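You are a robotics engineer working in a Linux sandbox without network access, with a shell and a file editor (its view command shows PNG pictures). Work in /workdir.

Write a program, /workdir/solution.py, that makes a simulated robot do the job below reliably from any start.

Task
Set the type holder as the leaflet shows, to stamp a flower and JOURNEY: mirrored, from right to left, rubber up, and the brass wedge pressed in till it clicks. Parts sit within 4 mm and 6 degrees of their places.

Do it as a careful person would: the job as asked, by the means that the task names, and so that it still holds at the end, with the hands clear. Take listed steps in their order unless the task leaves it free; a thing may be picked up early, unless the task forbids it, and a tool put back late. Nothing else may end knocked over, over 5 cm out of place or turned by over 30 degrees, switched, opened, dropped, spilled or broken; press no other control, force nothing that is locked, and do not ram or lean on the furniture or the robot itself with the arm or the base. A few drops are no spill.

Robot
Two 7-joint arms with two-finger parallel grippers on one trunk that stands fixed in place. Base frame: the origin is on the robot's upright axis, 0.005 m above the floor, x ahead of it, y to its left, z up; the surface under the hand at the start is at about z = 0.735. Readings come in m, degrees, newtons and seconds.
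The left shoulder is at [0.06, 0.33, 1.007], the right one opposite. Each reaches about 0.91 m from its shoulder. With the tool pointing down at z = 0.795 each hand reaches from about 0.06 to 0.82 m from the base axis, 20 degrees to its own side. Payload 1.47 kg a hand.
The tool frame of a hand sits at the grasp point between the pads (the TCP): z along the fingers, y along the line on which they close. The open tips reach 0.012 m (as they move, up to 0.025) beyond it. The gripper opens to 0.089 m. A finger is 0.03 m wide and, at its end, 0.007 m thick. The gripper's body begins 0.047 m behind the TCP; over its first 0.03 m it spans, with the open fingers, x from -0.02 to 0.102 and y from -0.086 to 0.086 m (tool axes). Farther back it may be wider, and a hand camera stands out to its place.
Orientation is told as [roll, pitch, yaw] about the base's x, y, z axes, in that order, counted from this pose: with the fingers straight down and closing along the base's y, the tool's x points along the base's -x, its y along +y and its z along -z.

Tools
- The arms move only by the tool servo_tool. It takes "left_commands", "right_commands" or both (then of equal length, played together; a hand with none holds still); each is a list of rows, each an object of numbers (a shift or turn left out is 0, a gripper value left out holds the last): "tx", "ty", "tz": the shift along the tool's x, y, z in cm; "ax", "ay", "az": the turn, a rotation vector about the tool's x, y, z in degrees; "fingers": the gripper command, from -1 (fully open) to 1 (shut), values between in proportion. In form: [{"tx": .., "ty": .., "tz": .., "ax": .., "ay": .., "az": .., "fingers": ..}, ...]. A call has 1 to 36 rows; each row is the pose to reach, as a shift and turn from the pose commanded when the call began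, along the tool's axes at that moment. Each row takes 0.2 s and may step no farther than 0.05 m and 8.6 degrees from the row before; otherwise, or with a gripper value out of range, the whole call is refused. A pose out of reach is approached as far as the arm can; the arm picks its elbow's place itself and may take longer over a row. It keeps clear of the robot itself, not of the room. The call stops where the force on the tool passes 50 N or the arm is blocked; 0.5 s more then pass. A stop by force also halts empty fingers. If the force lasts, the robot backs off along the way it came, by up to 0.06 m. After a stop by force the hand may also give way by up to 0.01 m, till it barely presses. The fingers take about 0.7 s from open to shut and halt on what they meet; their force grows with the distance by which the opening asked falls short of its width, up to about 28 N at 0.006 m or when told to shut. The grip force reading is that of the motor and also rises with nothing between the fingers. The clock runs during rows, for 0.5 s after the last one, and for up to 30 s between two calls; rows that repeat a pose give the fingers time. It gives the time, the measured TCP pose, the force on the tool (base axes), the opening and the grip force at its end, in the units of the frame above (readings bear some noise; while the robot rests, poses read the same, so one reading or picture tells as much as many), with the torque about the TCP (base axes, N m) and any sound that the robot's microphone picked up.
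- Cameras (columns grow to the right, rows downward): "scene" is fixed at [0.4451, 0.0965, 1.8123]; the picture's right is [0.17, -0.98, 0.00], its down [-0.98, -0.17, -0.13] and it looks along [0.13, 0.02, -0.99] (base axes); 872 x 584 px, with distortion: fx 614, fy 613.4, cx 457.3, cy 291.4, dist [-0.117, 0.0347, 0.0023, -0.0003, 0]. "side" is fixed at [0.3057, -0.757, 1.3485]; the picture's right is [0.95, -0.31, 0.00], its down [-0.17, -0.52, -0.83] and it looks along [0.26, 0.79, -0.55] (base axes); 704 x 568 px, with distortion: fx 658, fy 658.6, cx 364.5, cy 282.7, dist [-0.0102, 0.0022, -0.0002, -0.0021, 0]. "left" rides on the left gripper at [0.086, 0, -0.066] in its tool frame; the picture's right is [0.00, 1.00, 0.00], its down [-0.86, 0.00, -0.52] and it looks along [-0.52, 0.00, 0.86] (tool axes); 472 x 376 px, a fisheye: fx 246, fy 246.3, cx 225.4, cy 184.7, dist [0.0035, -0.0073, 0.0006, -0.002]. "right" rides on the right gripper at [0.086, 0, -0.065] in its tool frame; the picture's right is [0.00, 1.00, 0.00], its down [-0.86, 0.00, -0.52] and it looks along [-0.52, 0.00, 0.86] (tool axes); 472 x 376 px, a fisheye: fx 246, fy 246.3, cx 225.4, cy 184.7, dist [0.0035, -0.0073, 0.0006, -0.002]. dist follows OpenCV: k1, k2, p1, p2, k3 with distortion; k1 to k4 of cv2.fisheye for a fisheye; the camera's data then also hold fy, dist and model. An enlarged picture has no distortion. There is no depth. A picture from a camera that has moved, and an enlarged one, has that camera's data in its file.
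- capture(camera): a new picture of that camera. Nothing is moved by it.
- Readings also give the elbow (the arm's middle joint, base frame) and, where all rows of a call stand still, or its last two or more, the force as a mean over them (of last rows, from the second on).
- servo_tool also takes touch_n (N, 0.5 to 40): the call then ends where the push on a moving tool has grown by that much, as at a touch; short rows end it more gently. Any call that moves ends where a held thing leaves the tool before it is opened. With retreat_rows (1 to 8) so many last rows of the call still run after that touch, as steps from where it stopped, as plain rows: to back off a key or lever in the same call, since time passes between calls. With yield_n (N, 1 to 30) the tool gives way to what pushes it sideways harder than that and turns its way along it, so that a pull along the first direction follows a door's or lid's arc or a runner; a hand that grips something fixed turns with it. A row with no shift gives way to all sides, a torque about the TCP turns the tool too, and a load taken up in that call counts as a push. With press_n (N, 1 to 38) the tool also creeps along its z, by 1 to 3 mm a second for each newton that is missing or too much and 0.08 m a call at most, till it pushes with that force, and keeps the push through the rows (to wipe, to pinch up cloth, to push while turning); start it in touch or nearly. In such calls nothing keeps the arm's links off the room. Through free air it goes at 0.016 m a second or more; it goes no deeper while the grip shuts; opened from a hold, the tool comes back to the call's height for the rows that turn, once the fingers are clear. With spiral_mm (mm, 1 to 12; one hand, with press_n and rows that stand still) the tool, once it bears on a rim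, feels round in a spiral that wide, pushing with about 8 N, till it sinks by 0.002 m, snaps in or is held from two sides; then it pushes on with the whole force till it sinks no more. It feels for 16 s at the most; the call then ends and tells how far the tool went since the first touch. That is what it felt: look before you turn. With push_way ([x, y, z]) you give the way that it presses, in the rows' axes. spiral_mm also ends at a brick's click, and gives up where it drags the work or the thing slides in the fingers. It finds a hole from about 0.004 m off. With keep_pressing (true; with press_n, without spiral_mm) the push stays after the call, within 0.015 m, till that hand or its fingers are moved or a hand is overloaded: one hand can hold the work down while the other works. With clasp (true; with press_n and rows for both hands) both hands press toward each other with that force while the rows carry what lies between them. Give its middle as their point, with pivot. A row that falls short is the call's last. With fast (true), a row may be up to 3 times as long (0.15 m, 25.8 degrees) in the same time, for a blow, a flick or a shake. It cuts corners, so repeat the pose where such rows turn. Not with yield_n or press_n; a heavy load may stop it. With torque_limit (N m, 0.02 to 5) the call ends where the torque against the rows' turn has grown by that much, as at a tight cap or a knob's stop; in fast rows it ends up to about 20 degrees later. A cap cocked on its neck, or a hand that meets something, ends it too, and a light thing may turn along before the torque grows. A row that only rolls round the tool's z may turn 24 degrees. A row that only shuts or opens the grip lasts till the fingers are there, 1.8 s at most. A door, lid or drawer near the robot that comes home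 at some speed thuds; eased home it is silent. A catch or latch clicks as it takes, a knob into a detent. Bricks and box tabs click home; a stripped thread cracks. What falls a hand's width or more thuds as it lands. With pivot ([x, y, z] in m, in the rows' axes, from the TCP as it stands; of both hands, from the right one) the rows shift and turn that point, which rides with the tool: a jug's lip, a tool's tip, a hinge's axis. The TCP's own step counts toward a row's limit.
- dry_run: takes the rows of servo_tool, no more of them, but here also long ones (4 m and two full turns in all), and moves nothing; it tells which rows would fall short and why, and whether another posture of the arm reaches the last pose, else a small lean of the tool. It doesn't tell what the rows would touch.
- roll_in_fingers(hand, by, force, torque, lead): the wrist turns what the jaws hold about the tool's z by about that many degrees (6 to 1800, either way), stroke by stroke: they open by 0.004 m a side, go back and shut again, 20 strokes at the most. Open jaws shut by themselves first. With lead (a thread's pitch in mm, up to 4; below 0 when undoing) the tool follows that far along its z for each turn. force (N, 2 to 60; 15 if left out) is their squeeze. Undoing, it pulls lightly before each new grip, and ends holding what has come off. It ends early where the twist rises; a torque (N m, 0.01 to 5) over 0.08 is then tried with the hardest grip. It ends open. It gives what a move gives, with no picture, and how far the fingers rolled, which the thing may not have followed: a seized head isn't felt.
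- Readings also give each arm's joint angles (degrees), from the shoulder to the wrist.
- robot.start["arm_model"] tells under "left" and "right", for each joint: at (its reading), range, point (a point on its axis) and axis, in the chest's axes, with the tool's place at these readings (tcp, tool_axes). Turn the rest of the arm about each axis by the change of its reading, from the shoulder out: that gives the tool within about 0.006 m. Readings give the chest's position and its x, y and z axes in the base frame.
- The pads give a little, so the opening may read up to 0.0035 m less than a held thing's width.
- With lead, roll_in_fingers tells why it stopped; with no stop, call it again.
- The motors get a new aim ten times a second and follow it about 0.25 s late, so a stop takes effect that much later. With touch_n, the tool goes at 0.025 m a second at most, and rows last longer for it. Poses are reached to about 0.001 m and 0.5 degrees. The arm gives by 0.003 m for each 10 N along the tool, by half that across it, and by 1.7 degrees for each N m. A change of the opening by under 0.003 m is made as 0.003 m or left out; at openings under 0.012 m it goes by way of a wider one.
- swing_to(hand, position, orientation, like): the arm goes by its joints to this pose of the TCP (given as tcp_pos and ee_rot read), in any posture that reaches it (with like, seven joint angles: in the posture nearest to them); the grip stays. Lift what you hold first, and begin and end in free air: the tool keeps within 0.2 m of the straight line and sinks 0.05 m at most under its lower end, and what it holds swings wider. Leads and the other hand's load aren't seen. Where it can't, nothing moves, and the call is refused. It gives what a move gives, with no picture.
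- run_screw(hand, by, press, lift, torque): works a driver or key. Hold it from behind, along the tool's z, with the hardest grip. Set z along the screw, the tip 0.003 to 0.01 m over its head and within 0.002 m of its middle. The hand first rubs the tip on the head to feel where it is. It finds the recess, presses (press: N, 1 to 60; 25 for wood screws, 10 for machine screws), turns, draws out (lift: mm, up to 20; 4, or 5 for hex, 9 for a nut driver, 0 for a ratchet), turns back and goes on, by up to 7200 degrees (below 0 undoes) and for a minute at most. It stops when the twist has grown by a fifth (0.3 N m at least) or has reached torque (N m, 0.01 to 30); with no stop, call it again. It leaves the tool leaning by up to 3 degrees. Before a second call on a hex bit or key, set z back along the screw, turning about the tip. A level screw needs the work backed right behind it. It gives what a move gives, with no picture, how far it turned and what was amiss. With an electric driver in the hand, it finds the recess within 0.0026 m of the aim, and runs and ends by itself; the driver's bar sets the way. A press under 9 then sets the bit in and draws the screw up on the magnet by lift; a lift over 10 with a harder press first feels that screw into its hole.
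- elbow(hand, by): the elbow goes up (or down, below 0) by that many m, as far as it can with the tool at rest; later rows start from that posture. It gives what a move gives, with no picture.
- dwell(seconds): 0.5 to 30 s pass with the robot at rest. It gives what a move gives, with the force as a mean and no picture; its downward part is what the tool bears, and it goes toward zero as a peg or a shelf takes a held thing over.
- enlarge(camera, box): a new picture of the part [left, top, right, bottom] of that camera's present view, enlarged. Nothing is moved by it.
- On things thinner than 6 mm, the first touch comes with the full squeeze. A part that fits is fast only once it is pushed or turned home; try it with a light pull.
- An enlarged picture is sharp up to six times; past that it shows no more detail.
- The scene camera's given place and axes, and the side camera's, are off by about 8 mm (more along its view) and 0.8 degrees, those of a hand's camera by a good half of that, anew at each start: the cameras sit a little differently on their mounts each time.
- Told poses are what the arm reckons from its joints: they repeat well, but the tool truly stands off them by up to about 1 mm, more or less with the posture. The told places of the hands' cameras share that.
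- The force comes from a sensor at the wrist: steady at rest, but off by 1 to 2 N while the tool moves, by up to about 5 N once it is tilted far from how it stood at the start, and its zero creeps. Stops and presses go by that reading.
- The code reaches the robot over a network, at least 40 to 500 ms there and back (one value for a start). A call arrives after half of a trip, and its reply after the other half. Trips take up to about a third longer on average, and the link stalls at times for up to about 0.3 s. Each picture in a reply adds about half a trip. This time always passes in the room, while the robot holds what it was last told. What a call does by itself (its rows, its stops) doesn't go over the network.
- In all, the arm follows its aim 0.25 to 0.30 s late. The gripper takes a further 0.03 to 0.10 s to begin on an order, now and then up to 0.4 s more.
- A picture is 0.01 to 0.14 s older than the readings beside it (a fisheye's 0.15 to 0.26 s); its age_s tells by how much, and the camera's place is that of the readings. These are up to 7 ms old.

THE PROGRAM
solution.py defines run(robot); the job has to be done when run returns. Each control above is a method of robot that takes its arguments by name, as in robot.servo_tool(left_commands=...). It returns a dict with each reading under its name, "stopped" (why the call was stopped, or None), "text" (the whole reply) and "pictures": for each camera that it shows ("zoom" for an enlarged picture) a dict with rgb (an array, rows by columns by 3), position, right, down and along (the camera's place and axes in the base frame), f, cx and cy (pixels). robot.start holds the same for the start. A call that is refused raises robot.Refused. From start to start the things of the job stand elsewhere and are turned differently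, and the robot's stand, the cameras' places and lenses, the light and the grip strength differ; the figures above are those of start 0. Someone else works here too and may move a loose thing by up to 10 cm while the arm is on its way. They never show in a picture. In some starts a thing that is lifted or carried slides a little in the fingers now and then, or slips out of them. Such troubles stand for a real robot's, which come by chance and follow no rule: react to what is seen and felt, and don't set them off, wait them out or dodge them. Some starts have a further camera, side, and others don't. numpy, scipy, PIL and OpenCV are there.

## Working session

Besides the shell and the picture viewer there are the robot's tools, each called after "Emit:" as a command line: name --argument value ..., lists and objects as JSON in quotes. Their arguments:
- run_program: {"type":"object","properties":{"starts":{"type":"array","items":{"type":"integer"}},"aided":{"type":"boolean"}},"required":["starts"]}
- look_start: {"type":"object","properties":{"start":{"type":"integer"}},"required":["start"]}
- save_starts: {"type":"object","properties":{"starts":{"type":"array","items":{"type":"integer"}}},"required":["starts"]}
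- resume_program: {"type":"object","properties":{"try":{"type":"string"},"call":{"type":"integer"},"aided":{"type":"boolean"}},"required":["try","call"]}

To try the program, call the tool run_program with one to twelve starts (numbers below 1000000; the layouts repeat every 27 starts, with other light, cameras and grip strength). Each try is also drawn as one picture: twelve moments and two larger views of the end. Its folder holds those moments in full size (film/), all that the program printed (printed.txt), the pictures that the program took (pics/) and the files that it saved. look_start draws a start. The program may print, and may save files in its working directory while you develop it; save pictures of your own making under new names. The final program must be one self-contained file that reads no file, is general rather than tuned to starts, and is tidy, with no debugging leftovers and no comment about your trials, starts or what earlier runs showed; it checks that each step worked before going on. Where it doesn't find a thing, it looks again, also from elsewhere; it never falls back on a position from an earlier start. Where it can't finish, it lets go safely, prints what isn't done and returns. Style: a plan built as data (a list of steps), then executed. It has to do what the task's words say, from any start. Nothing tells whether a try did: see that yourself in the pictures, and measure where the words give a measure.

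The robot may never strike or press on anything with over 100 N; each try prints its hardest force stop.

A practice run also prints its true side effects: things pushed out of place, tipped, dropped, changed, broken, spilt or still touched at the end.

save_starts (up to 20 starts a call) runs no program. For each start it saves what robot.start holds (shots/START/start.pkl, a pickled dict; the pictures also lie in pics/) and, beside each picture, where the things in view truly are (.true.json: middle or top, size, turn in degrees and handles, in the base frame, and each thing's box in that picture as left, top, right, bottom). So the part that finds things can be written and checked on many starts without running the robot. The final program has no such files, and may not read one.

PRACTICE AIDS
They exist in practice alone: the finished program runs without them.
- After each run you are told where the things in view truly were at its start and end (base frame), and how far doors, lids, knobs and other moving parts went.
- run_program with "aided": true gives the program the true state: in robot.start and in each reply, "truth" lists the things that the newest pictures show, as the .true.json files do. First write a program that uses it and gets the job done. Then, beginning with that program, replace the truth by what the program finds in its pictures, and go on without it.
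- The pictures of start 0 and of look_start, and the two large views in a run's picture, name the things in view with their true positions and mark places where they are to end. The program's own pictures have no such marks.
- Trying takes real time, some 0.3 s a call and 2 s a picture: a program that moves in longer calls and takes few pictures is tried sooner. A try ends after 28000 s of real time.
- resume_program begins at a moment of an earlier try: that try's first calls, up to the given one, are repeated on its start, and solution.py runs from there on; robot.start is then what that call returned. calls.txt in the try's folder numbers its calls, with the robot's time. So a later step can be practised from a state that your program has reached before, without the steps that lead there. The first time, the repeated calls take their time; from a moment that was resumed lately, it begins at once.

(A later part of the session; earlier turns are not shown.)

```bash
cd /workdir && cat src/a_shapes.py src/b_vision.py
```

```text
"""Set a word stamp: a flower and JOURNEY go into the type holder, then the brass wedge is pressed in.

The scene camera finds the parts, a hand camera measures them from close by, and touch ends every
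set-down. Shapes are given in mm at the kit's nominal size; all else is in m, degrees and N.
"""
import itertools
from collections import Counter
from dataclasses import dataclass, field, replace
from typing import Callable

import cv2
import numpy as np
from scipy.ndimage import gaussian_filter1d
from scipy.spatial.transform import Rotation

MM = 0.001
UP = np.array([0.0, 0.0, 1.0])
TABLE_HEIGHT = 0.735           # roughly; it is measured at each start
MEETING_POINT = (0.42, 0.0)    # both arms reach it with ease


class Trouble(Exception):
    """A step did not go as meant; the text says what was seen or felt."""


# ------------------------------------------------------------------------------------------------
# Poses
# ------------------------------------------------------------------------------------------------

def turn(axis, degrees):
    """The 4 x 4 pose of a turn about the axis 'x', 'y' or 'z'."""
    i, j = {"x": (1, 2), "y": (2, 0), "z": (0, 1)}[axis]
    pose = np.eye(4)
    pose[i, i] = pose[j, j] = np.cos(np.radians(degrees))
    pose[j, i] = np.sin(np.radians(degrees))
    pose[i, j] = -pose[j, i]
    return pose


def shift(x=0.0, y=0.0, z=0.0):
    pose = np.eye(4)
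    pose[:3, 3] = x, y, z
    return pose


def nudge(x):
    """The pose of a shift x[:3] with a turn by the rotation vector x[3:6] (degrees)."""
    pose = shift(*x[:3])
    pose[:3, :3] = cv2.Rodrigues(np.radians(np.asarray(x[3:6], float)))[0]
    return pose


def motion(pose):
    """The x whose nudge is this pose."""
    return np.concatenate([pose[:3, 3], Rotation.from_matrix(pose[:3, :3]).as_rotvec(degrees=True)])


def carry(pose, points):
    return np.asarray(points, float) @ pose[:3, :3].T + pose[:3, 3]


def inverse(pose):
    return np.linalg.inv(pose)


def unit(vectors):
    return vectors / np.maximum(np.linalg.norm(vectors, axis=-1, keepdims=True), 1e-12)


def wrap(degrees):
    return (degrees + 180.0) % 360.0 - 180.0


def bearing(vector):
    return float(np.degrees(np.arctan2(vector[1], vector[0])))


def angle_between(a, b):
    """The size of the turn from one pose to another."""
    return float(np.degrees(np.arccos(np.clip((np.trace(a[:3, :3].T @ b[:3, :3]) - 1) / 2, -1, 1))))


def corners(low, high):
    return np.array(list(itertools.product(*zip(low, high))), float)


# ------------------------------------------------------------------------------------------------
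# The kit. A part's frame is at the middle of its foot: x along the line of type towards the
# flower's end, y towards the top of the letters, z up. The holder's frame is turned alike.
# ------------------------------------------------------------------------------------------------

DEPTH, WOOD_HEIGHT, TYPE_HEIGHT = 24.0, 26.0, 27.8
HOLDER_LENGTH, HOLDER_WIDTH, HOLDER_HEIGHT = 193.4, 42.0, 23.1
END_WALL, CHANNEL_WIDTH, FLOOR_HEIGHT, PIN_FROM_END = 11.4, 24.8, 11.6, 19.5
EDGE_RADIUS = 0.8
HOLDER_IN_CLEATS = [corners([-x, -y, 0], [x, y, z]) for x, y, z in
                    [(HOLDER_LENGTH / 2, HOLDER_WIDTH / 2, HOLDER_HEIGHT), (57.7, 33.5, 6), (109.5, 12.5, 6)]]
HOLDER_WALLS = [corners([x * side, y * side, 0], [HOLDER_LENGTH / 2 * side, HOLDER_WIDTH / 2 * side, z]) for side in (-1, 1)
                for x, y, z in [(-HOLDER_LENGTH / 2, CHANNEL_WIDTH / 2, HOLDER_HEIGHT), (-HOLDER_LENGTH / 2, -5, FLOOR_HEIGHT),
                                (HOLDER_LENGTH / 2 - END_WALL, -HOLDER_WIDTH / 2, HOLDER_HEIGHT)]]
LEAFLET_LEAN = 0.6   # how far the leaflet stands back for each unit of its height, at the least


def outline(text):
    return np.array([point.split(",") for point in text.split()], float)


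def with_half_turn(points):
    return np.vstack([points, -points])


def with_mirror_image(points):
    return np.vstack([points, points[::-1] * [-1, 1]])


def arc(x, radius, start, end, count):
    angles = np.radians(np.linspace(start, end, count))
    return np.column_stack([x + radius * np.cos(angles), radius * np.sin(angles)])


PETAL = np.vstack([arc(7.93, 2.28, -123, 123, 11), [3.75, 0.0]])

# The raised rubber as seen from above; it lies to the left of each outline.
GLYPHS = {
    "flower": [arc(0, 2.47, 0, 337.5, 16)] + [PETAL @ turn("z", a)[:2, :2] for a in range(0, 360, 45)],
    "J": [outline("-5.5,9.5 -5.5,-3.3 -5.2,-5.5 -4.65,-6.9 -3.5,-8.45 -2.1,-9.2 -0.4,-9.55 1.2,-9.5 "
                  "2.1,-9.2 3.5,-8.45 4.6,-7.05 5.1,-5.8 5.4,-4.3 5.45,-2.45 1.5,-2.45 1.3,-4.05 0.9,-4.7 "
                  "0.15,-5 -0.7,-4.65 -1.05,-4.05 -1.25,-2.7 -1.25,9.5")],
    "O": [with_half_turn(outline("0,9.55 -2.1,9.4 -4.4,8.8 -6.1,7.9 -7.2,7 -8.15,5.7 -8.9,4.2 -9.4,2.2 "
                                 "-9.55,0 -9.4,-2.2 -8.9,-4.2 -8.15,-5.7 -7.2,-7 -6.1,-7.9 -4.4,-8.8 -2.1,-9.4")),
          with_half_turn(outline("0.9,5.05 2.2,4.5 3.05,3.6 3.45,2.85 3.72,1.4 3.72,-1.4 3.45,-2.85 "
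                                 "3.05,-3.6 2.2,-4.5 0.9,-5.05"))],
    "U": [with_mirror_image(outline("-0.5,-5 -1.7,-4.5 -2.5,-3.55 -2.85,-2.45 -2.9,9.5 -8.1,9.5 -8.1,-2.5 "
                                    "-7.85,-4.1 -7.4,-5.5 -6.8,-6.6 -5.6,-7.85 -4.55,-8.55 -2.8,-9.2 -0.7,-9.5"))],
    "R": [outline("7.35,9.52 -2.8,9.52 -4.5,8.9 -5.85,7.65 -6.85,5.3 -7,3.85 -6.85,2.4 -6.05,0.3 -5.35,-0.65 "
                  "-4.1,-1.55 -7.35,-9.5 -2.05,-9.5 0.65,-2.65 2.52,-2.65 2.52,-9.5 7.35,-9.5"),
          outline("-1.5,4.85 -0.7,5.2 2.48,5.2 2.48,1.66 -0.85,1.66 -1.75,2.3 -2.05,3.1 -2,4")],
    "N": [with_half_turn(outline("-3.6,9.52 -8.8,9.52 -8.8,-9.52 -3.85,-9.52 3.58,-0.4"))],
    "E": [outline("-5.95,9.52 -5.95,4.95 1.63,4.95 1.63,2.3 -4.9,2.3 -4.9,-2.05 1.63,-2.05 1.63,-5 "
                  "-6.17,-5 -6.17,-9.52 6.18,-9.52 6.18,9.52")],
    "Y": [with_mirror_image(outline("-0.02,3.3 -2.5,9.52 -6.85,9.52 -1.97,-2.2 -1.97,-9.52"))],
}


@dataclass
class Part:
    name: str
    size: np.ndarray      # width along the line, depth, height
    body: np.ndarray      # corners of the convex body, set in by its edges' radius
    radius: float
    glyph: list           # outlines of the rubber; empty for the wedge
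    alike: tuple          # turns about z that leave it the same

    @property
    def middle(self):
        return UP * self.size[2] / 2


def type_block(name, width, alike=(0,)):
    inner = np.array([width / 2, DEPTH / 2, WOOD_HEIGHT]) - EDGE_RADIUS
    body = corners([-inner[0], -inner[1], EDGE_RADIUS], inner)
    return Part(name, np.array([width, DEPTH, TYPE_HEIGHT]), body, EDGE_RADIUS, GLYPHS[name], alike)


WEDGE = Part("wedge", np.array([15.4, DEPTH, 23.1]),
             np.vstack([corners([-7.7, -12, 5.8], [7.7, 12, 23.1]), corners([-6.4, -11.7, 0], [6.4, 11.7, 0])[::2]]),
             0.0, [], (0, 180))
BLOCKS = [type_block("flower", 24.0, (0, 90, 180, 270)), type_block("J", 14.43),
          type_block("O", 22.57, (0, 180)), type_block("U", 19.69), type_block("R", 18.27),
          type_block("N", 21.12, (0, 180)), type_block("E", 15.86), type_block("Y", 17.13)]
PARTS = {part.name: part for part in BLOCKS + [WEDGE]}

# The turns that lay a part on each of its faces; the first leaves it standing.
FACES = [np.eye(4), turn("y", 90), turn("y", -90), turn("x", 90), turn("x", -90), turn("x", 180)]


def line_places():
    """Each part's x in the holder: the blocks share the channel's slack, the wedge is on its pin."""
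    pin, end = PIN_FROM_END - HOLDER_LENGTH / 2, HOLDER_LENGTH / 2 - END_WALL
    slack = end - pin - WEDGE.size[0] / 2 - sum(block.size[0] for block in BLOCKS)
    places = {WEDGE.name: pin}
    for block in BLOCKS:
        end -= slack / (len(BLOCKS) + 4) + block.size[0]
        places[block.name] = end + block.size[0] / 2
    return places


PLACES = line_places()


# ------------------------------------------------------------------------------------------------
# Pictures
# ------------------------------------------------------------------------------------------------

class View:
    """A picture and its camera. `fix` corrects the camera's told place; `tone` is the mat's colour."""

    def __init__(self, picture, fix, tone):
        self.picture, self.fix, self.tone = picture, fix, tone
        u, _, vt = np.linalg.svd(np.column_stack([picture["right"], picture["down"], picture["along"]]))
        self.told = shift(*picture["position"])
        self.told[:3, :3] = u @ vt
        self.cues = {}

    @property
    def eye(self):
        return (self.told @ self.fix)[:3, 3]

    def project(self, points):
        """The points' pixels, and the pixels to a metre at each."""
        camera, picture = self.told @ self.fix, self.picture
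        local = (np.asarray(points, float) - camera[:3, 3]) @ camera[:3, :3]
        depth = np.maximum(local[..., 2], 1e-3)
        x, y = local[..., 0] / depth, local[..., 1] / depth
        r, k = np.hypot(x, y) + 1e-12, picture.get("dist")
        if picture.get("model") == "fisheye":
            a = np.arctan(r)
            gain = a * (1 + k[0] * a ** 2 + k[1] * a ** 4 + k[2] * a ** 6 + k[3] * a ** 8) / r
            x, y = x * gain, y * gain
        elif k is not None:
            q = np.minimum(r, 1.2) ** 2
            gain = 1 + k[0] * q + k[1] * q ** 2 + k[4] * q ** 3
            x, y = (x * gain + 2 * k[2] * x * y + k[3] * (r * r + 2 * x * x),
                    y * gain + 2 * k[3] * x * y + k[2] * (r * r + 2 * y * y))
        pixels = np.stack([picture["f"] * x + picture["cx"],
                           picture.get("fy", picture["f"]) * y + picture["cy"]], axis=-1)
        return pixels, picture["f"] / depth

    def shows(self, points, margin=3.0):
        pixels = self.project(points)[0]
        rows, columns = self.picture["rgb"].shape[:2]
        return ((pixels > margin) & (pixels < np.array([columns, rows]) - 1 - margin)).all(axis=-1)

    def cue(self, name):
        """'colour': log RGB; 'red' and 'warm': how much redder and warmer than the mat."""
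        if not self.cues:
            log = np.log(cv2.GaussianBlur(self.picture["rgb"].astype(np.float32), (0, 0), 0.8) + 6)
            red = log[..., 0] - log[..., 1] - np.float32(self.tone[0])
            warm = red + log[..., 0] - log[..., 2] - np.float32(self.tone[1])
            self.cues = {"colour": log, "red": red, "warm": warm, "solid": np.clip(warm, 0.15, 0.85)}
        return self.cues[name]

    def at(self, name, pixels):
        pixels = pixels.astype(np.float32)
        return cv2.remap(self.cue(name), pixels[..., 0], pixels[..., 1], cv2.INTER_LINEAR,
                         borderMode=cv2.BORDER_REPLICATE)

    def grain(self, fine, coarse):
        """The way that edges run near each pixel, as a complex number of the doubled angle (blurs in pixels)."""
        log = cv2.GaussianBlur(self.cue("colour"), (0, 0), fine)
        along = (np.gradient(log, axis=0) - 1j * np.gradient(log, axis=1)) * fine
        grain = (along ** 2).sum(axis=2) / ((np.abs(along) ** 2).sum(axis=2) + 0.06 ** 2)
        return cv2.GaussianBlur(grain.real, (0, 0), coarse) + 1j * cv2.GaussianBlur(grain.imag, (0, 0), coarse)

    def sample(self, name, points):
        """A cue at a grid of points."""
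        return self.at(name, self.project(points)[0])


def level_grid(middle, half_x, half_y, step):
    """Points of a level plane: x grows with the column, y with the row."""
    nx, ny = round(half_x / step), round(half_y / step)
    x, y = np.meshgrid(np.arange(-nx, nx + 1) * step, np.arange(-ny, ny + 1) * step)
    return np.stack([x, y, np.zeros_like(x)], axis=-1) + middle


def mat_tone(picture, grid):
    """The mat's log red/green and log red/blue: the usual colour among the greener half of the grid."""
    view = View(picture, np.eye(4), (0.0, 0.0))
    log = view.sample("colour", grid)[view.shows(grid)]
    tones = log[:, :1] - log[:, 1:]
    return np.median(tones[tones[:, 0] <= np.percentile(tones[:, 0], 70)], axis=0)


# ------------------------------------------------------------------------------------------------
# Fitting a shape's edges to pictures
# ------------------------------------------------------------------------------------------------

@dataclass
class Edges:
    """Points on edges, in a shape's frame. The cue falls off across them, `radius` beyond the point."""
    points: np.ndarray
    along: np.ndarray
    outward: np.ndarray
    radius: float
    cue: str

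    def only(self, keep):
        return Edges(self.points[keep], self.along[keep], self.outward[keep], self.radius, self.cue)


def edge_points(segments, spacing, radius, cue, margin=0.0):
    """Edges from (start, end, outward) triples, kept `margin` away from the ends."""
    rows = []
    for start, end, outward in segments:
        start, end = np.asarray(start, float), np.asarray(end, float)
        length = np.linalg.norm(end - start)
        if length > 2 * margin + 0.3:
            count = int(np.ceil((length - 2 * margin) / spacing))
            for way in margin + (np.arange(count) + 0.5) * (length - 2 * margin) / count:
                rows.append([start + (end - start) * way / length, (end - start) / length, outward])
    rows = np.array(rows, float).reshape(-1, 3, 3)
    return Edges(rows[:, 0], rows[:, 1], rows[:, 2], radius, cue)


def rubber_rim(part):
    segments = [((*a, TYPE_HEIGHT), (*b, TYPE_HEIGHT), unit(np.array([b[1] - a[1], a[0] - b[0], 0.0])))
                for line in part.glyph for a, b in zip(line, np.roll(line, -1, axis=0))]
    return edge_points(segments, 1.0, 0.0, "red", margin=0.25)


def rubber_mask(part):
    """The glyph at ten pixels to the mm, about the pixel (150, 150)."""
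    mask = np.zeros((301, 301), np.uint8)
    return cv2.fillPoly(mask, [np.round(line * 10 + 150).astype(np.int32) for line in part.glyph], 1)


RIMS = {block.name: rubber_rim(block) for block in BLOCKS}
RUBBER = {block.name: rubber_mask(block) for block in BLOCKS}


def meets_rubber(part, eye, points):
    """Whether the lines of sight through these points pass through the rubber."""
    rays, hit = points - eye, np.zeros(len(points), bool)
    for z in np.linspace(WOOD_HEIGHT, TYPE_HEIGHT, 5):
        where = eye[:2] + rays[:, :2] * ((z - eye[2]) / (rays[:, 2:] + 1e-9))
        index = np.clip(np.round(where * 10 + 150), 0, 300).astype(int)
        hit |= RUBBER[part.name][index[:, 1], index[:, 0]] > 0
    return hit


def glyph_edges(part, eye):
    """The border of the red as seen from the eye: the rubber's foot where its wall shows, else its top."""
    rim = RIMS[part.name]
    if unit(eye - UP * TYPE_HEIGHT)[2] < 0.3:
        return rim.only(np.zeros(len(rim.points), bool))
    points = rim.points.copy()
    points[((eye - points) * rim.outward).sum(axis=1) > 0, 2] = WOOD_HEIGHT
    free = ~meets_rubber(part, eye, points + 0.7 * rim.outward)
    return Edges(points, rim.along, rim.outward, 0.0, "red").only(free)


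def silhouette_edges(part, eye):
    """The outline of the part's body as seen from the eye."""
    sight = unit(part.middle - eye)
    plane = np.linalg.svd(sight[None])[2][1:]
    rays = part.body - eye
    hull = cv2.convexHull(np.float32(100 * rays @ plane.T / (rays @ sight)[:, None]), returnPoints=False)[:, 0]
    segments = []
    for a, b in zip(part.body[hull], part.body[np.roll(hull, -1)]):
        outward = unit(np.cross(a - eye, b - eye))
        if np.linalg.norm(np.cross(b - a, sight)) > 2.5:
            segments.append((a, b, outward * np.sign(outward @ (a - part.middle))))
    edges = edge_points(segments, 1.2, part.radius, "solid", margin=0.8)
    if part.glyph:
        edges = edges.only(~meets_rubber(part, eye, edges.points + (part.radius + 0.5) * edges.outward))
    return edges


def top_edges(part, eye):
    """What marks an upright part even against wood: its glyph, or the rim of the wedge's top."""
    if part.glyph:
        return [glyph_edges(part, eye)]
    rim = corners([*-part.size[:2] / 2, part.size[2]], part.size * [0.5, 0.5, 1])[[0, 4, 6, 2]]
    segments = [(a, b, unit((a + b) * [1, 1, 0])) for a, b in zip(rim, np.roll(rim, -1, axis=0))]
    return [edge_points(segments, 1.0, 0.0, "colour", margin=0.8)]


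def held_edges(part, eye):
    """What marks an upright part in the fingers, whose pads hide the sides of the wedge's top."""
    if part.glyph:
        return top_edges(part, eye)
    top, body = top_edges(part, eye)[0], replace(silhouette_edges(part, eye), cue="colour")
    return [top.only(np.abs(top.points[:, 1]) < DEPTH / 2 - 1), body.only(body.points[:, 2] < part.size[2] - 3)]


def all_edges(part, eye):
    """What marks a part on the mat, however it lies."""
    return [silhouette_edges(part, eye)] + ([glyph_edges(part, eye)] if part.glyph else [])


def faint_edges(part, eye):
    """The same by any change of colour, for a part that is seen against wood."""
    return [replace(edges, cue="colour") for edges in all_edges(part, eye)]


def box_segments(part):
    """The twelve edges of the box round the part's body, as (start, end, outward)."""
    box, signs = corners(part.body.min(axis=0), part.body.max(axis=0)), corners([-1] * 3, [1] * 3)
    return [(box[i], box[i | bit], unit(signs[i] + signs[i | bit])) for i in range(8) for bit in (1, 2, 4) if not i & bit]


def face_the_eye(edges, eye):
    """For each point on a box's edges, whether one of the two faces that meet there is turned to the eye."""
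    return ((eye - edges.points) * edges.outward).max(axis=-1) > 0


def holder_edges(eye):
    """The rails' outer top edges and the brass stop's, where nothing of the holder shows beyond them."""
    x, y = HOLDER_LENGTH / 2 - EDGE_RADIUS, HOLDER_WIDTH / 2 - EDGE_RADIUS
    z, inner, stop = HOLDER_HEIGHT - EDGE_RADIUS, CHANNEL_WIDTH / 2, END_WALL - HOLDER_LENGTH / 2 - EDGE_RADIUS
    signs = list(itertools.product((-1, 1), (-1, 1)))
    on_mat = [((e * x, s * y, z), (e * 63, s * y, z), (0, s, 0)) for e, s in signs]
    on_mat += [((e * x, s * y, z), (e * x, s * (inner + 1.5), z), (e, 0, 0)) for e, s in signs] * 3
    others = [((-50, s * y, z), (50, s * y, z), (0, s, 0)) for s in (-1, 1)]
    others += [((stop, 2 - inner, z), (stop, inner - 2, z), (1, 0, 0))] * 2
    groups = [edge_points(on_mat, 2.0, EDGE_RADIUS, "solid", 1.0), edge_points(others, 2.5, EDGE_RADIUS, "colour")]
    return [e.only(((eye - e.points) * e.outward).sum(axis=1) < 0) for e in groups]


@dataclass
class Found:
    """Edge points with the pixels where the picture shows them."""
    view: View
    edges: Edges
    normals: np.ndarray
    pixels: np.ndarray
    clear: np.ndarray
    density: np.ndarray

    def misses(self, shape):
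        """How far the shape's edges lie from those seen, in m."""
        pixels = self.view.project(carry(shape, self.edges.points))[0]
        return ((pixels - self.pixels) * self.normals).sum(axis=1) / self.density + self.edges.radius * MM


def find_edges(view, shape, edges, reach):
    """Look across each edge point, up to `reach` m either way, for the strongest step of its cue."""
    edges = edges.only(view.shows(carry(shape, edges.points), 6.0))
    if not len(edges.points):
        return None
    pixels = view.project(carry(shape, edges.points))[0]
    along = unit(view.project(carry(shape, edges.points + 0.1 * edges.along))[0] - pixels)
    normals = np.column_stack([along[:, 1], -along[:, 0]])
    sight = unit(edges.points - carry(inverse(shape), view.eye))
    across = unit(np.cross(edges.along, sight))
    across *= np.sign((across * edges.outward).sum(axis=1))[:, None]
    density = ((view.project(carry(shape, edges.points + 0.1 * across))[0] - pixels) * normals).sum(axis=1)
    normals *= np.sign(density)[:, None]
    density = np.maximum(np.abs(density) / (0.1 * np.linalg.norm(shape[:3, 0])), 1.0)
    pixels = pixels + normals * (edges.radius * MM * density)[:, None]

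    step = max(0.4, reach * np.median(density) / 16)
    ways = np.arange(-24, 25) * step
    profile = view.at(edges.cue, pixels[:, None] + ways[None, :, None] * normals[:, None])
    sigma = max(1.0, 0.8 / step)
    slope = -gaussian_filter1d(profile, sigma, axis=1, order=1, mode="nearest")
    slope = np.linalg.norm(slope, axis=2) if slope.ndim == 3 else slope
    span = max(reach * np.median(density), 2.5)
    best = np.clip((slope * np.exp(-0.5 * (ways / span) ** 2) * (np.abs(ways) <= span)).argmax(axis=1), 6, 42)
    row = np.arange(len(best))
    a, b, c = slope[row, best - 1], slope[row, best], slope[row, best + 1]
    way = ways[best] + step * np.clip(0.5 * (a - c) / np.minimum(a - 2 * b + c, -1e-9), -1, 1)
    fall = profile[row, best - 6] - profile[row, best + 6]
    clear = (np.linalg.norm(fall, axis=1) if fall.ndim == 2 else fall) > 0.12
    return Found(view, edges, normals, pixels + normals * way[:, None], clear, density)


def adjust(misses, x, spread, noise, trust=1.0):
    """Robust least squares: the x, expected within `spread` of zero, that brings misses(x) within `noise`."""
    for _ in range(4):
        miss = misses(x)
        slopes = np.column_stack([(misses(x + 1e-3 * step) - miss) / 1e-3 for step in np.diag(spread)])
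        weight = trust / (noise ** 2 + miss ** 2)
        x = x - spread * np.linalg.solve(slopes.T @ (weight[:, None] * slopes) + np.eye(len(x)),
                                         slopes.T @ (weight * miss) + x / spread)
    return x


def fit(views, edges_from, model, spread, reaches, slack, start=None):
    """Fit a shape to the views, looking less far for its edges in each round.

    model(x) gives the matrix from the shape's mm to the base frame, and may set the views' fixes.
    edges_from(eye) lists the edges that show from an eye in the shape's frame.
    Returns x and, for each edge point, whether it was seen where x puts it.
    """
    spread = np.asarray(spread, float)
    x, found = np.zeros(len(spread)) if start is None else start, []

    def misses(at):
        shape = model(at)
        return np.concatenate([f.misses(shape) for f in found])

    for reach in reaches:
        shape = model(x)
        found = [find_edges(view, shape, edges, reach * MM) for view in views
                 for edges in edges_from(carry(inverse(shape), view.eye))]
        found = [f for f in found if f is not None]
        if not found:
            return x, np.zeros(1, bool)
        clear = np.concatenate([f.clear for f in found])
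        x = adjust(misses, x, spread, max(slack, reach / 5) * MM, 0.25 * clear)
    allowed = np.maximum(2.5 * slack * MM, 1.0 / np.concatenate([f.density for f in found]))
    return x, clear & (np.abs(misses(x)) < allowed)
```

```bash
cd /workdir && cat src/c_finding.py
```

```text
# ------------------------------------------------------------------------------------------------
# Finding things
# ------------------------------------------------------------------------------------------------

CHANCE = np.random.default_rng(0)


def best_match(image, template, margin):
    """The best correlation with the template's figure and a margin round it, and how far off-centre it is."""
    x, y, width, height = cv2.boundingRect(np.uint8(template > 0.05))
    left, top, spare = max(x - margin, 0), max(y - margin, 0), np.subtract(image.shape, template.shape)
    figure = template[top:y + height + margin, left:x + width + margin]
    region = image[top:top + figure.shape[0] + spare[0], left:left + figure.shape[1] + spare[1]]
    _, score, _, place = cv2.minMaxLoc(cv2.matchTemplate(region, figure, cv2.TM_CCOEFF_NORMED))
    return score, place - spare[::-1] / 2


def paint(canvas, polygons, value):
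    """Fill polygons given in pixels from the canvas's middle."""
    middle = (np.array(canvas.shape[::-1]) - 1) / 2
    return cv2.fillPoly(canvas, [np.round((p + middle) * 16).astype(np.int32) for p in polygons], value, shift=4)


def hull(points):
    return cv2.convexHull(np.float32(points))[:, 0]


def within(points, point):
    return cv2.pointPolygonTest(hull(points), (float(point[0]), float(point[1])), False) > 0


def cast(points, eye, z):
    """Where the lines of sight through the points meet the level z (x and y)."""
    return eye[:2] + (points - eye)[:, :2] * (z - eye[2]) / (points - eye)[:, 2:]


def match_holder(view, near, reach, headings, sizes, step):
    """The pose (within `reach` of a point of the table) and size at which the holder best suits the picture."""
    grid = level_grid(near, reach + 0.18, reach + 0.18, step)
    image = np.clip(view.sample("warm", grid), 0, 0.6) * view.shows(grid)
    matches = []
    for heading, size in itertools.product(headings, sizes):
        pose, template = shift(*near) @ turn("z", heading), np.zeros([2 * round(0.18 / step) + 1] * 2, np.float32)
        for box in HOLDER_IN_CLEATS:
            paint(template, [hull((cast(carry(pose, box * size * MM), view.eye, near[2]) - near[:2]) / step)], 1)
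        score, offset = best_match(image, template, margin=round(0.015 / step))
        matches.append((score, shift(*step * offset) @ pose, size))
    score, pose, size = max(matches, key=lambda match: match[0])
    if score < 0.55:
        raise Trouble("the type holder was not found")
    return pose, size


def brass_end_first(view, pose):
    """The holder's pose, turned so that the end with the yellow stop is at -x."""
    def yellowness(end):
        log = view.sample("colour", carry(pose, level_grid([0.091 * end, 0, HOLDER_HEIGHT * MM], 0.003, 0.006, MM)))
        return np.median(log[..., 1] - log[..., 2] + 0.5 * log[..., 1])
    return pose if yellowness(-1) > yellowness(1) else pose @ turn("z", 180)


def leaflet_points(view, table):
    """Points on the leaflet, which leans back from its front edge, and on the gaps under its sides."""
    step, grid = 0.004, level_grid([0.8, 0.0, table], 0.32, 0.7, 0.004)
    light = view.sample("colour", grid).mean(axis=2)
    paper = np.uint8(((view.sample("warm", grid) > 0.22) | (light > np.percentile(light, 30) + 0.6)) & view.shows(grid))
    paper &= cv2.dilate(cv2.erode(paper, np.ones((13, 13), np.uint8)), np.ones((19, 19), np.uint8))
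    edges = []
    for contour in cv2.findContours(paper, cv2.RETR_EXTERNAL, cv2.CHAIN_APPROX_SIMPLE)[0]:
        polygon = cv2.approxPolyDP(contour, 2.5, True)[:, 0] * step + grid[0, 0, :2]
        edges += [(a, b) for a, b in zip(polygon, np.roll(polygon, -1, axis=0))
                  if 0.25 < b[1] - a[1] < 0.6 and abs(b[0] - a[0]) < 0.2 and min(a[0], b[0]) > grid[0, 5, 0]]
    if not edges:
        return np.zeros((0, 3))
    a, b = min(edges, key=lambda edge: edge[0][0] + edge[1][0])
    length, heights = np.linalg.norm(b - a) / 2 + 0.01, np.arange(0, 0.3, 0.012)
    face = [(x, -LEAFLET_LEAN * z, z) for x in np.arange(-length, length, 0.012) for z in heights]
    sides = [(x, -y, z) for x in (-length, length) for z in heights for y in np.arange(LEAFLET_LEAN * z, 0.2, 0.012)]
    return carry(shift(*(a + b) / 2, table) @ turn("z", bearing(b - a)), face + sides)


def table_map(view, earlier, bench):
    """Where things of a part's size lie on the mat or have come onto the holder, and the mat's freest spots."""
    step = 0.002
    grid = level_grid([0.58, -0.08, bench.table + 0.014], 0.36, 0.6, step)
    warm, red = (cv2.GaussianBlur(view.sample(cue, grid), (0, 0), 0.7) for cue in ("warm", "red"))
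    bare = np.uint8((warm < 0.3) & (np.abs(red) < 0.12) & view.shows(grid))
    _, labels, sizes, _ = cv2.connectedComponentsWithStats(cv2.erode(bare, np.ones((5, 5), np.uint8)))
    mat = np.argwhere(labels == 1 + sizes[1:, cv2.CC_STAT_AREA].argmax())[:, ::-1]
    mat = cv2.fillConvexPoly(np.zeros_like(bare), np.int32(hull(mat)), 1)
    holder = np.zeros_like(bare)
    for box in bench.holder_boxes() + [bench.box(part, bench.place(part)) for part in PARTS.values()]:
        paint(holder, [hull((cast(box, view.eye, grid[0, 0, 2]) - grid.mean(axis=(0, 1))[:2]) / step)], 1)
    change = view.sample("colour", grid) - earlier.sample("colour", grid)
    changed = cv2.GaussianBlur(np.linalg.norm(change - np.median(change, axis=(0, 1)), axis=2), (0, 0), 1) > 0.3
    things = np.where(cv2.dilate(holder, np.ones((5, 5), np.uint8)), changed, warm > 0.4) * mat
    _, labels, sizes, _ = cv2.connectedComponentsWithStats(cv2.morphologyEx(things, cv2.MORPH_OPEN, np.ones((3, 3))))
    small = np.float32((labels > 0) & (sizes[labels, cv2.CC_STAT_AREA] * step ** 2 < 0.005))
    new, old = [], []
    while (fill := cv2.GaussianBlur(small, (0, 0), 0.006 / step)).max() > 0.5:
        index = np.unravel_index(fill.argmax(), fill.shape)
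        small[np.linalg.norm(grid - grid[index], axis=2) < 0.018] = 0
        if not len(bench.leaflet) or not within(cast(bench.leaflet, view.eye, grid[index][2]), grid[index]):
            (new if changed[index] else old).append(grid[index])
    free = ((warm < 0.3) & (holder == 0)) * cv2.erode(mat, np.ones((31, 31), np.uint8))
    room = cv2.distanceTransform(free, cv2.DIST_L2, 3) * step
    room = np.minimum(room, 0.085) - 0.1 * np.linalg.norm(grid[..., :2] - MEETING_POINT, axis=2)
    spots = []
    for _ in range(6):
        spots.append(grid[np.unravel_index(room.argmax(), room.shape)])
        room[np.linalg.norm(grid - spots[-1], axis=2) < 0.07] = -1
    return new + old, spots


def surface_points(box, spacing):
    """A grid of points on the faces of a box, given by its corners."""
    sides = box[[4, 2, 1]] - box[0]
    shares = [np.linspace(0, 1, int(length / spacing) + 2) for length in np.linalg.norm(sides, axis=1)]
    shares = np.stack(np.meshgrid(*shares), axis=-1).reshape(-1, 3)
    return box[0] + shares[(shares % 1 == 0).any(axis=1)] @ sides


def pierces(box, starts, end):
    """Whether the lines from the starts to the end pass through a box, given by its corners."""
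    to_box = np.linalg.inv(box[[4, 2, 1]] - box[0])
    origins, ways = (starts - box[0]) @ to_box, (end - starts) @ to_box + 1e-9
    shares = np.sort([-origins / ways, (1 - origins) / ways], axis=0)
    return np.maximum(shares[0].max(axis=1), 0) < np.minimum(shares[1].min(axis=1), 1)


def is_upright(pose):
    return pose[2, 2] > 0.9


def side_headings(pose):
    """The bearings of a resting part's four upright faces."""
    level = pose[:3, np.argmin(np.abs(pose[2, :3]))]
    return bearing(level) + np.arange(4) * 90.0


def guess_boxes(part, mm, views, low, high, count=6000):
    """Poses whose box edges run along the pictures' edges: random ones climb uphill, and the worse drop out."""
    edges = edge_points(box_segments(part), 4.0, 0.0, "colour", margin=1.0)
    edges.points += part.radius * edges.outward - part.middle

    def scores(middles, turns, grains):
        axes, total = turns.as_matrix().transpose(0, 2, 1), 0
        points = middles[:, None] + mm * edges.points @ axes
        for view, grain in zip(views, grains):
            pixels = view.project(points)[0]
            along = unit(view.project(points + mm * edges.along @ axes)[0] - pixels) @ [1, -1j]
            column, row = np.clip(np.rint(pixels), 0, np.subtract(grain.shape[::-1], 1)).astype(int).transpose(2, 0, 1)
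            shown = face_the_eye(edges, turns.apply(view.eye - middles, inverse=True)[:, None] / mm)
            total += (shown * (grain[row, column] * along ** 2).real).sum(axis=1)
        return total

    middles = low + CHANCE.random((count, 1)) * (high - low) + CHANCE.normal(0, 8 * MM, (count, 3))
    turns = (Rotation.from_rotvec(CHANCE.normal(0, 0.5, (count, 3)) * CHANCE.random((count, 1)))
             * Rotation.from_rotvec(CHANCE.random((count, 1)) * UP * 2 * np.pi)
             * Rotation.from_matrix(np.array(FACES)[CHANCE.integers(len(FACES), size=count), :3, :3]))
    for blur, rounds in ((2.0, 3), (1.5, 5), (1.2, 8), (0.9, 10), (0.7, 12), (0.5, 15)):
        grains = [view.grain(*np.array([0.25, blur]) * MM * view.project(low)[1]) for view in views]
        best = scores(middles, turns, grains)
        for _ in range(rounds):
            new_middles = middles + CHANCE.normal(0, blur * MM, middles.shape)
            new_turns = Rotation.from_rotvec(CHANCE.normal(0, 0.05 * blur, middles.shape)) * turns
            new = scores(new_middles, new_turns, grains)
            better = (new > best)[:, None]
            middles, best = np.where(better, new_middles, middles), np.maximum(new, best)
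            turns = Rotation.from_quat(np.where(better, new_turns.as_quat(), turns.as_quat()))
        keep = np.argsort(-best)[:len(best) // 2]
        middles, turns = middles[keep], turns[keep]
    return [nudge([*middle, *way]) @ shift(*-mm * part.middle) for middle, way in zip(middles, turns.as_rotvec(degrees=True))]


@dataclass
class Sighting:
    """A part's pose as fitted to pictures, and which of its edge points bear it out."""
    pose: np.ndarray
    borne_out: np.ndarray

    @property
    def share(self):
        return self.borne_out.sum() / max(len(self.borne_out), 30)

    @property
    def evidence(self):
        return int(self.borne_out.sum() - (~self.borne_out).sum())


def best_of(sightings):
    return max(sightings, key=lambda sighting: sighting.evidence)


@dataclass
class Bench:
    """What is known of the table: its height, the kit's size against nominal, and where things are."""
    table: float
    scale: float = 1.0
    holder: np.ndarray = None
    leaflet: np.ndarray = None
    free_spots: list = None
    poses: dict = field(default_factory=dict)
    seated: set = field(default_factory=set)
    failed_grasps: list = field(default_factory=list)   # the part, where it was, and the fingers' closing line

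    @property
    def mm(self):
        return self.scale * MM

    def shape(self, pose):
        return pose @ np.diag([self.mm, self.mm, self.mm, 1.0])

    def middle(self, part, pose):
        return carry(self.shape(pose), part.middle)

    def box(self, part, pose, margin=0.0):
        half = part.size / 2 + margin / self.mm
        return carry(self.shape(pose), corners(part.middle - half, part.middle + half))

    def holder_boxes(self):
        return [carry(self.shape(self.holder), box) for box in HOLDER_IN_CLEATS]

    def resting(self, part, face, where, heading):
        """The pose of the part lying on the table on that face, its middle over `where`."""
        height = np.abs(face[2, :3]) @ part.size / 2 * self.mm
        return shift(*where[:2], self.table + height) @ turn("z", heading) @ face @ shift(*-part.middle * self.mm)

    def turned(self, part, pose, motion):
        """The pose after a motion about the part's middle, given in the base's axes."""
        pivot = shift(*self.middle(part, pose))
        return pivot @ motion @ inverse(pivot) @ pose

    def place(self, part):
        return self.holder @ shift(PLACES[part.name] * self.mm, 0, FLOOR_HEIGHT * self.mm)

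    def is_place(self, part, pose):
        """Whether a pose is the part's place, well within what the job allows. The wedge may not be pressed yet."""
        limits = [2.8 * MM, 2.5 * MM, (6.5 if part is WEDGE else 2.5) * MM, 4.5, 4.5, 4.5]
        return (np.abs(motion(inverse(self.place(part)) @ pose)) < limits).all()

    def is_seated(self, part):
        return part.name in self.seated

    def missing(self):
        return [part for name, part in PARTS.items() if name not in self.poses]

    def explains(self, spot):
        """Whether a loose part is known to lie at the spot."""
        return any(np.linalg.norm((self.middle(PARTS[name], pose) - spot)[:2]) < 0.013
                   for name, pose in self.poses.items() if name not in self.seated)

    def other_boxes(self, part):
        return [self.box(PARTS[name], pose) for name, pose in self.poses.items() if name != part.name]

    def obstacles(self, part):
        """Points on everything but this part."""
        boxes = self.other_boxes(part) + self.holder_boxes()
        return np.vstack([self.leaflet] + [surface_points(box, 0.003) for box in boxes])

    def match(self, part, view, poses, reach):
        """Of poses about one middle, the one that suits the picture best when shifted by up to `reach`."""
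        middle = self.middle(part, poses[0])
        image = view.sample("red", level_grid(middle, reach + 0.032, reach + 0.032, MM))
        matches = []
        for pose in poses:
            shape, template = self.shape(pose), np.zeros((65, 65), np.float32)
            lines = [part.body] + [np.insert(line, 2, TYPE_HEIGHT - 1, axis=1) for line in part.glyph]
            body, *glyph = [(cast(carry(shape, line), view.eye, middle[2]) - middle[:2]) / MM for line in lines]
            paint(template, [hull(body)], 0.45)
            if glyph and unit(view.eye - middle) @ pose[:3, 2] > 0.1:
                paint(template, glyph, 1.0)
            score, offset = best_match(image, cv2.GaussianBlur(template, (0, 0), 0.7), margin=3)
            matches.append((score, shift(*offset * MM) @ pose))
        return max(matches, key=lambda match: match[0])

    def refine(self, part, views, pose, height_doubt=0.3 * MM, edges=all_edges):
        """Fit the place and heading of a part that rests on the mat."""
        def moved(x):
            return self.turned(part, pose, nudge([*x[:3], 0, 0, x[3]]))
        x, borne_out = fit(views, lambda eye: edges(part, eye), lambda x: self.shape(moved(x)),
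                           [3 * MM, 3 * MM, height_doubt, 6], (2.5, 1.5, 0.8, 0.5), 0.15)
        return Sighting(moved(x), borne_out)

    def identify(self, parts, seen, faces, needed):
        """Note which of the parts rest, on one of these faces, at which of the spots, each with its close view."""
        found, seen = [], [(spot, view) for spot, view in seen if not self.explains(spot)]
        for part, (spot, view), face in itertools.product(parts, seen, faces):
            score, pose = self.match(part, view, [self.resting(part, face, spot, way) for way in range(0, 360, 10)], 0.01)
            sighting = score > 0.65 and self.refine(part, [view], pose, 1.5 * MM)
            if sighting and sighting.share > needed:
                heading = bearing((sighting.pose @ inverse(face))[:3, 0])
                found.append((sighting.share + score, part, self.resting(part, face, self.middle(part, sighting.pose), heading)))
        for _, part, pose in sorted(found, key=lambda entry: -entry[0]):
            if part.name not in self.poses and not self.explains(self.middle(part, pose)):
                log("survey", part.name, round(_, 2), self.middle(part, pose), round(bearing(pose[:3, 0])), round(pose[2, 2]))
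                self.poses[part.name] = pose

    def tell_face(self, part, views, box):
        """Tell on which face and which way round a part rests on the mat, given roughly how its box lies."""
        middle = np.mean([self.middle(part, self.match(part, view, [box], 0.012)[1]) for view in views], axis=0)
        poses = [self.resting(part, face, middle, heading) for face in FACES for heading in side_headings(box)]
        best = max(poses, key=lambda pose: sum(self.refine(part, [view], pose).evidence for view in views))
        sightings = [self.refine(part, [view], best) for view in views]
        return Sighting(self.refine(part, views, best).pose, np.concatenate([s.borne_out for s in sightings]))

    def find_box(self, part, views, low, high):
        """Find a part's box at any tilt, with its middle near the line from low to high."""
        edges = edge_points(box_segments(part), 1.5, part.radius, "colour", margin=1.0)
        solids = self.other_boxes(part) + [carry(self.shape(self.holder), box) for box in HOLDER_WALLS]
        solids = [box + MM * sum(unit(box[np.arange(8) ^ bit] - box) for bit in (1, 2, 4)) for box in solids]

        def blocked(starts, ends):
            return np.any([pierces(box, starts, ends) for box in solids], axis=0)

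        def fitted(pose, with_glyph):
            def moved(x):
                return self.turned(part, pose, nudge(x))

            def edges_from(eye):
                groups = [edges.only(face_the_eye(edges, eye))] + ([glyph_edges(part, eye)] if with_glyph else [])
                shape = self.shape(pose)
                return [group.only(~blocked(carry(shape, group.points), carry(shape, eye))) for group in groups]

            x, borne_out = fit(views, edges_from, lambda x: self.shape(moved(x)), [2 * MM] * 3 + [6] * 3, (1.5, 1, 1), 0.25)
            points = carry(self.shape(moved(x)), edges.points)
            buried = blocked(points, points) | (points[:, 2] < self.table - 2 * MM)
            return Sighting(moved(x), np.append(borne_out, np.zeros(buried.sum() * len(views), bool)))

        box = best_of(fitted(pose, False) for pose in guess_boxes(part, self.mm, views, low, high))
        core = shift(z=WOOD_HEIGHT / 2 * self.mm)
        poses = [box.pose @ core @ face @ turn("z", way) @ inverse(core) for face in FACES for way in range(0, 360, 90)]
        return best_of(fitted(pose, True) for pose in poses) if part.glyph else box

    def gauge(self, part, view, pose, spread, edges=top_edges):
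        """Fit an upright part by its top, wherever it is; `spread` is the doubt along and about its axes."""
        top = shift(z=part.size[2] * self.mm)
        sightings = []
        for offset in (0, -3, 3, -6, 6, -9, 9):
            start = pose @ top @ shift(x=offset * MM)
            x, borne_out = fit([view], lambda eye: edges(part, eye),
                               lambda x: self.shape(start @ nudge(x) @ inverse(top)), spread, (2.5, 1.5, 1, 0.6, 0.4), 0.12)
            sightings.append(Sighting(start @ nudge(x) @ inverse(top), borne_out))
            if sightings[-1].share > 0.85:
                break
        return max(sightings, key=lambda sighting: sighting.share)

    def calibrate(self, views, doubt, scale_doubt):
        """Fit the holder's pose and size, and the fix that the views share, to pictures from all round."""
        start, scale, marks = self.holder, self.scale, np.array([[-90.0, 0, 0], [90.0, 0, 0]])
        headings, sizes = bearing(start[:3, 0]) + np.arange(-4, 5, 2), np.arange(0.85, 1.2, 0.03)
        matches = [match_holder(view, start[:3, 3], 0.04, headings, sizes, 2 * MM) for view in views]
        pixels = [view.project(carry(pose, marks * size * MM))[0] for view, (pose, size) in zip(views, matches)]

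        def model(x):
            views[0].fix[:] = nudge(x[5:])
            self.holder, self.scale = start @ nudge([*x[:3], 0, 0, x[3]]), scale * (1 + x[4])
            return self.shape(self.holder)

        def misses(x):
            points = carry(model(x), marks)
            seen = [view.project(points) for view in views]
            return np.ravel([(at - mark) / density[:, None] for (at, density), mark in zip(seen, pixels)])

        spread = np.array([doubt] * 3 + [100 * doubt, scale_doubt] + [5 * MM, 5 * MM, 10 * MM] + [0.6] * 3)
        x = adjust(misses, adjust(misses, np.zeros(11), spread, 8 * MM, 30.0), spread, 1.5 * MM)
        x, borne_out = fit(views, holder_edges, model, spread, (3, 3, 2, 1.5, 1, 1), 0.25, start=x)
        model(x)
        self.table = self.holder[2, 3]
        return borne_out.mean()
```

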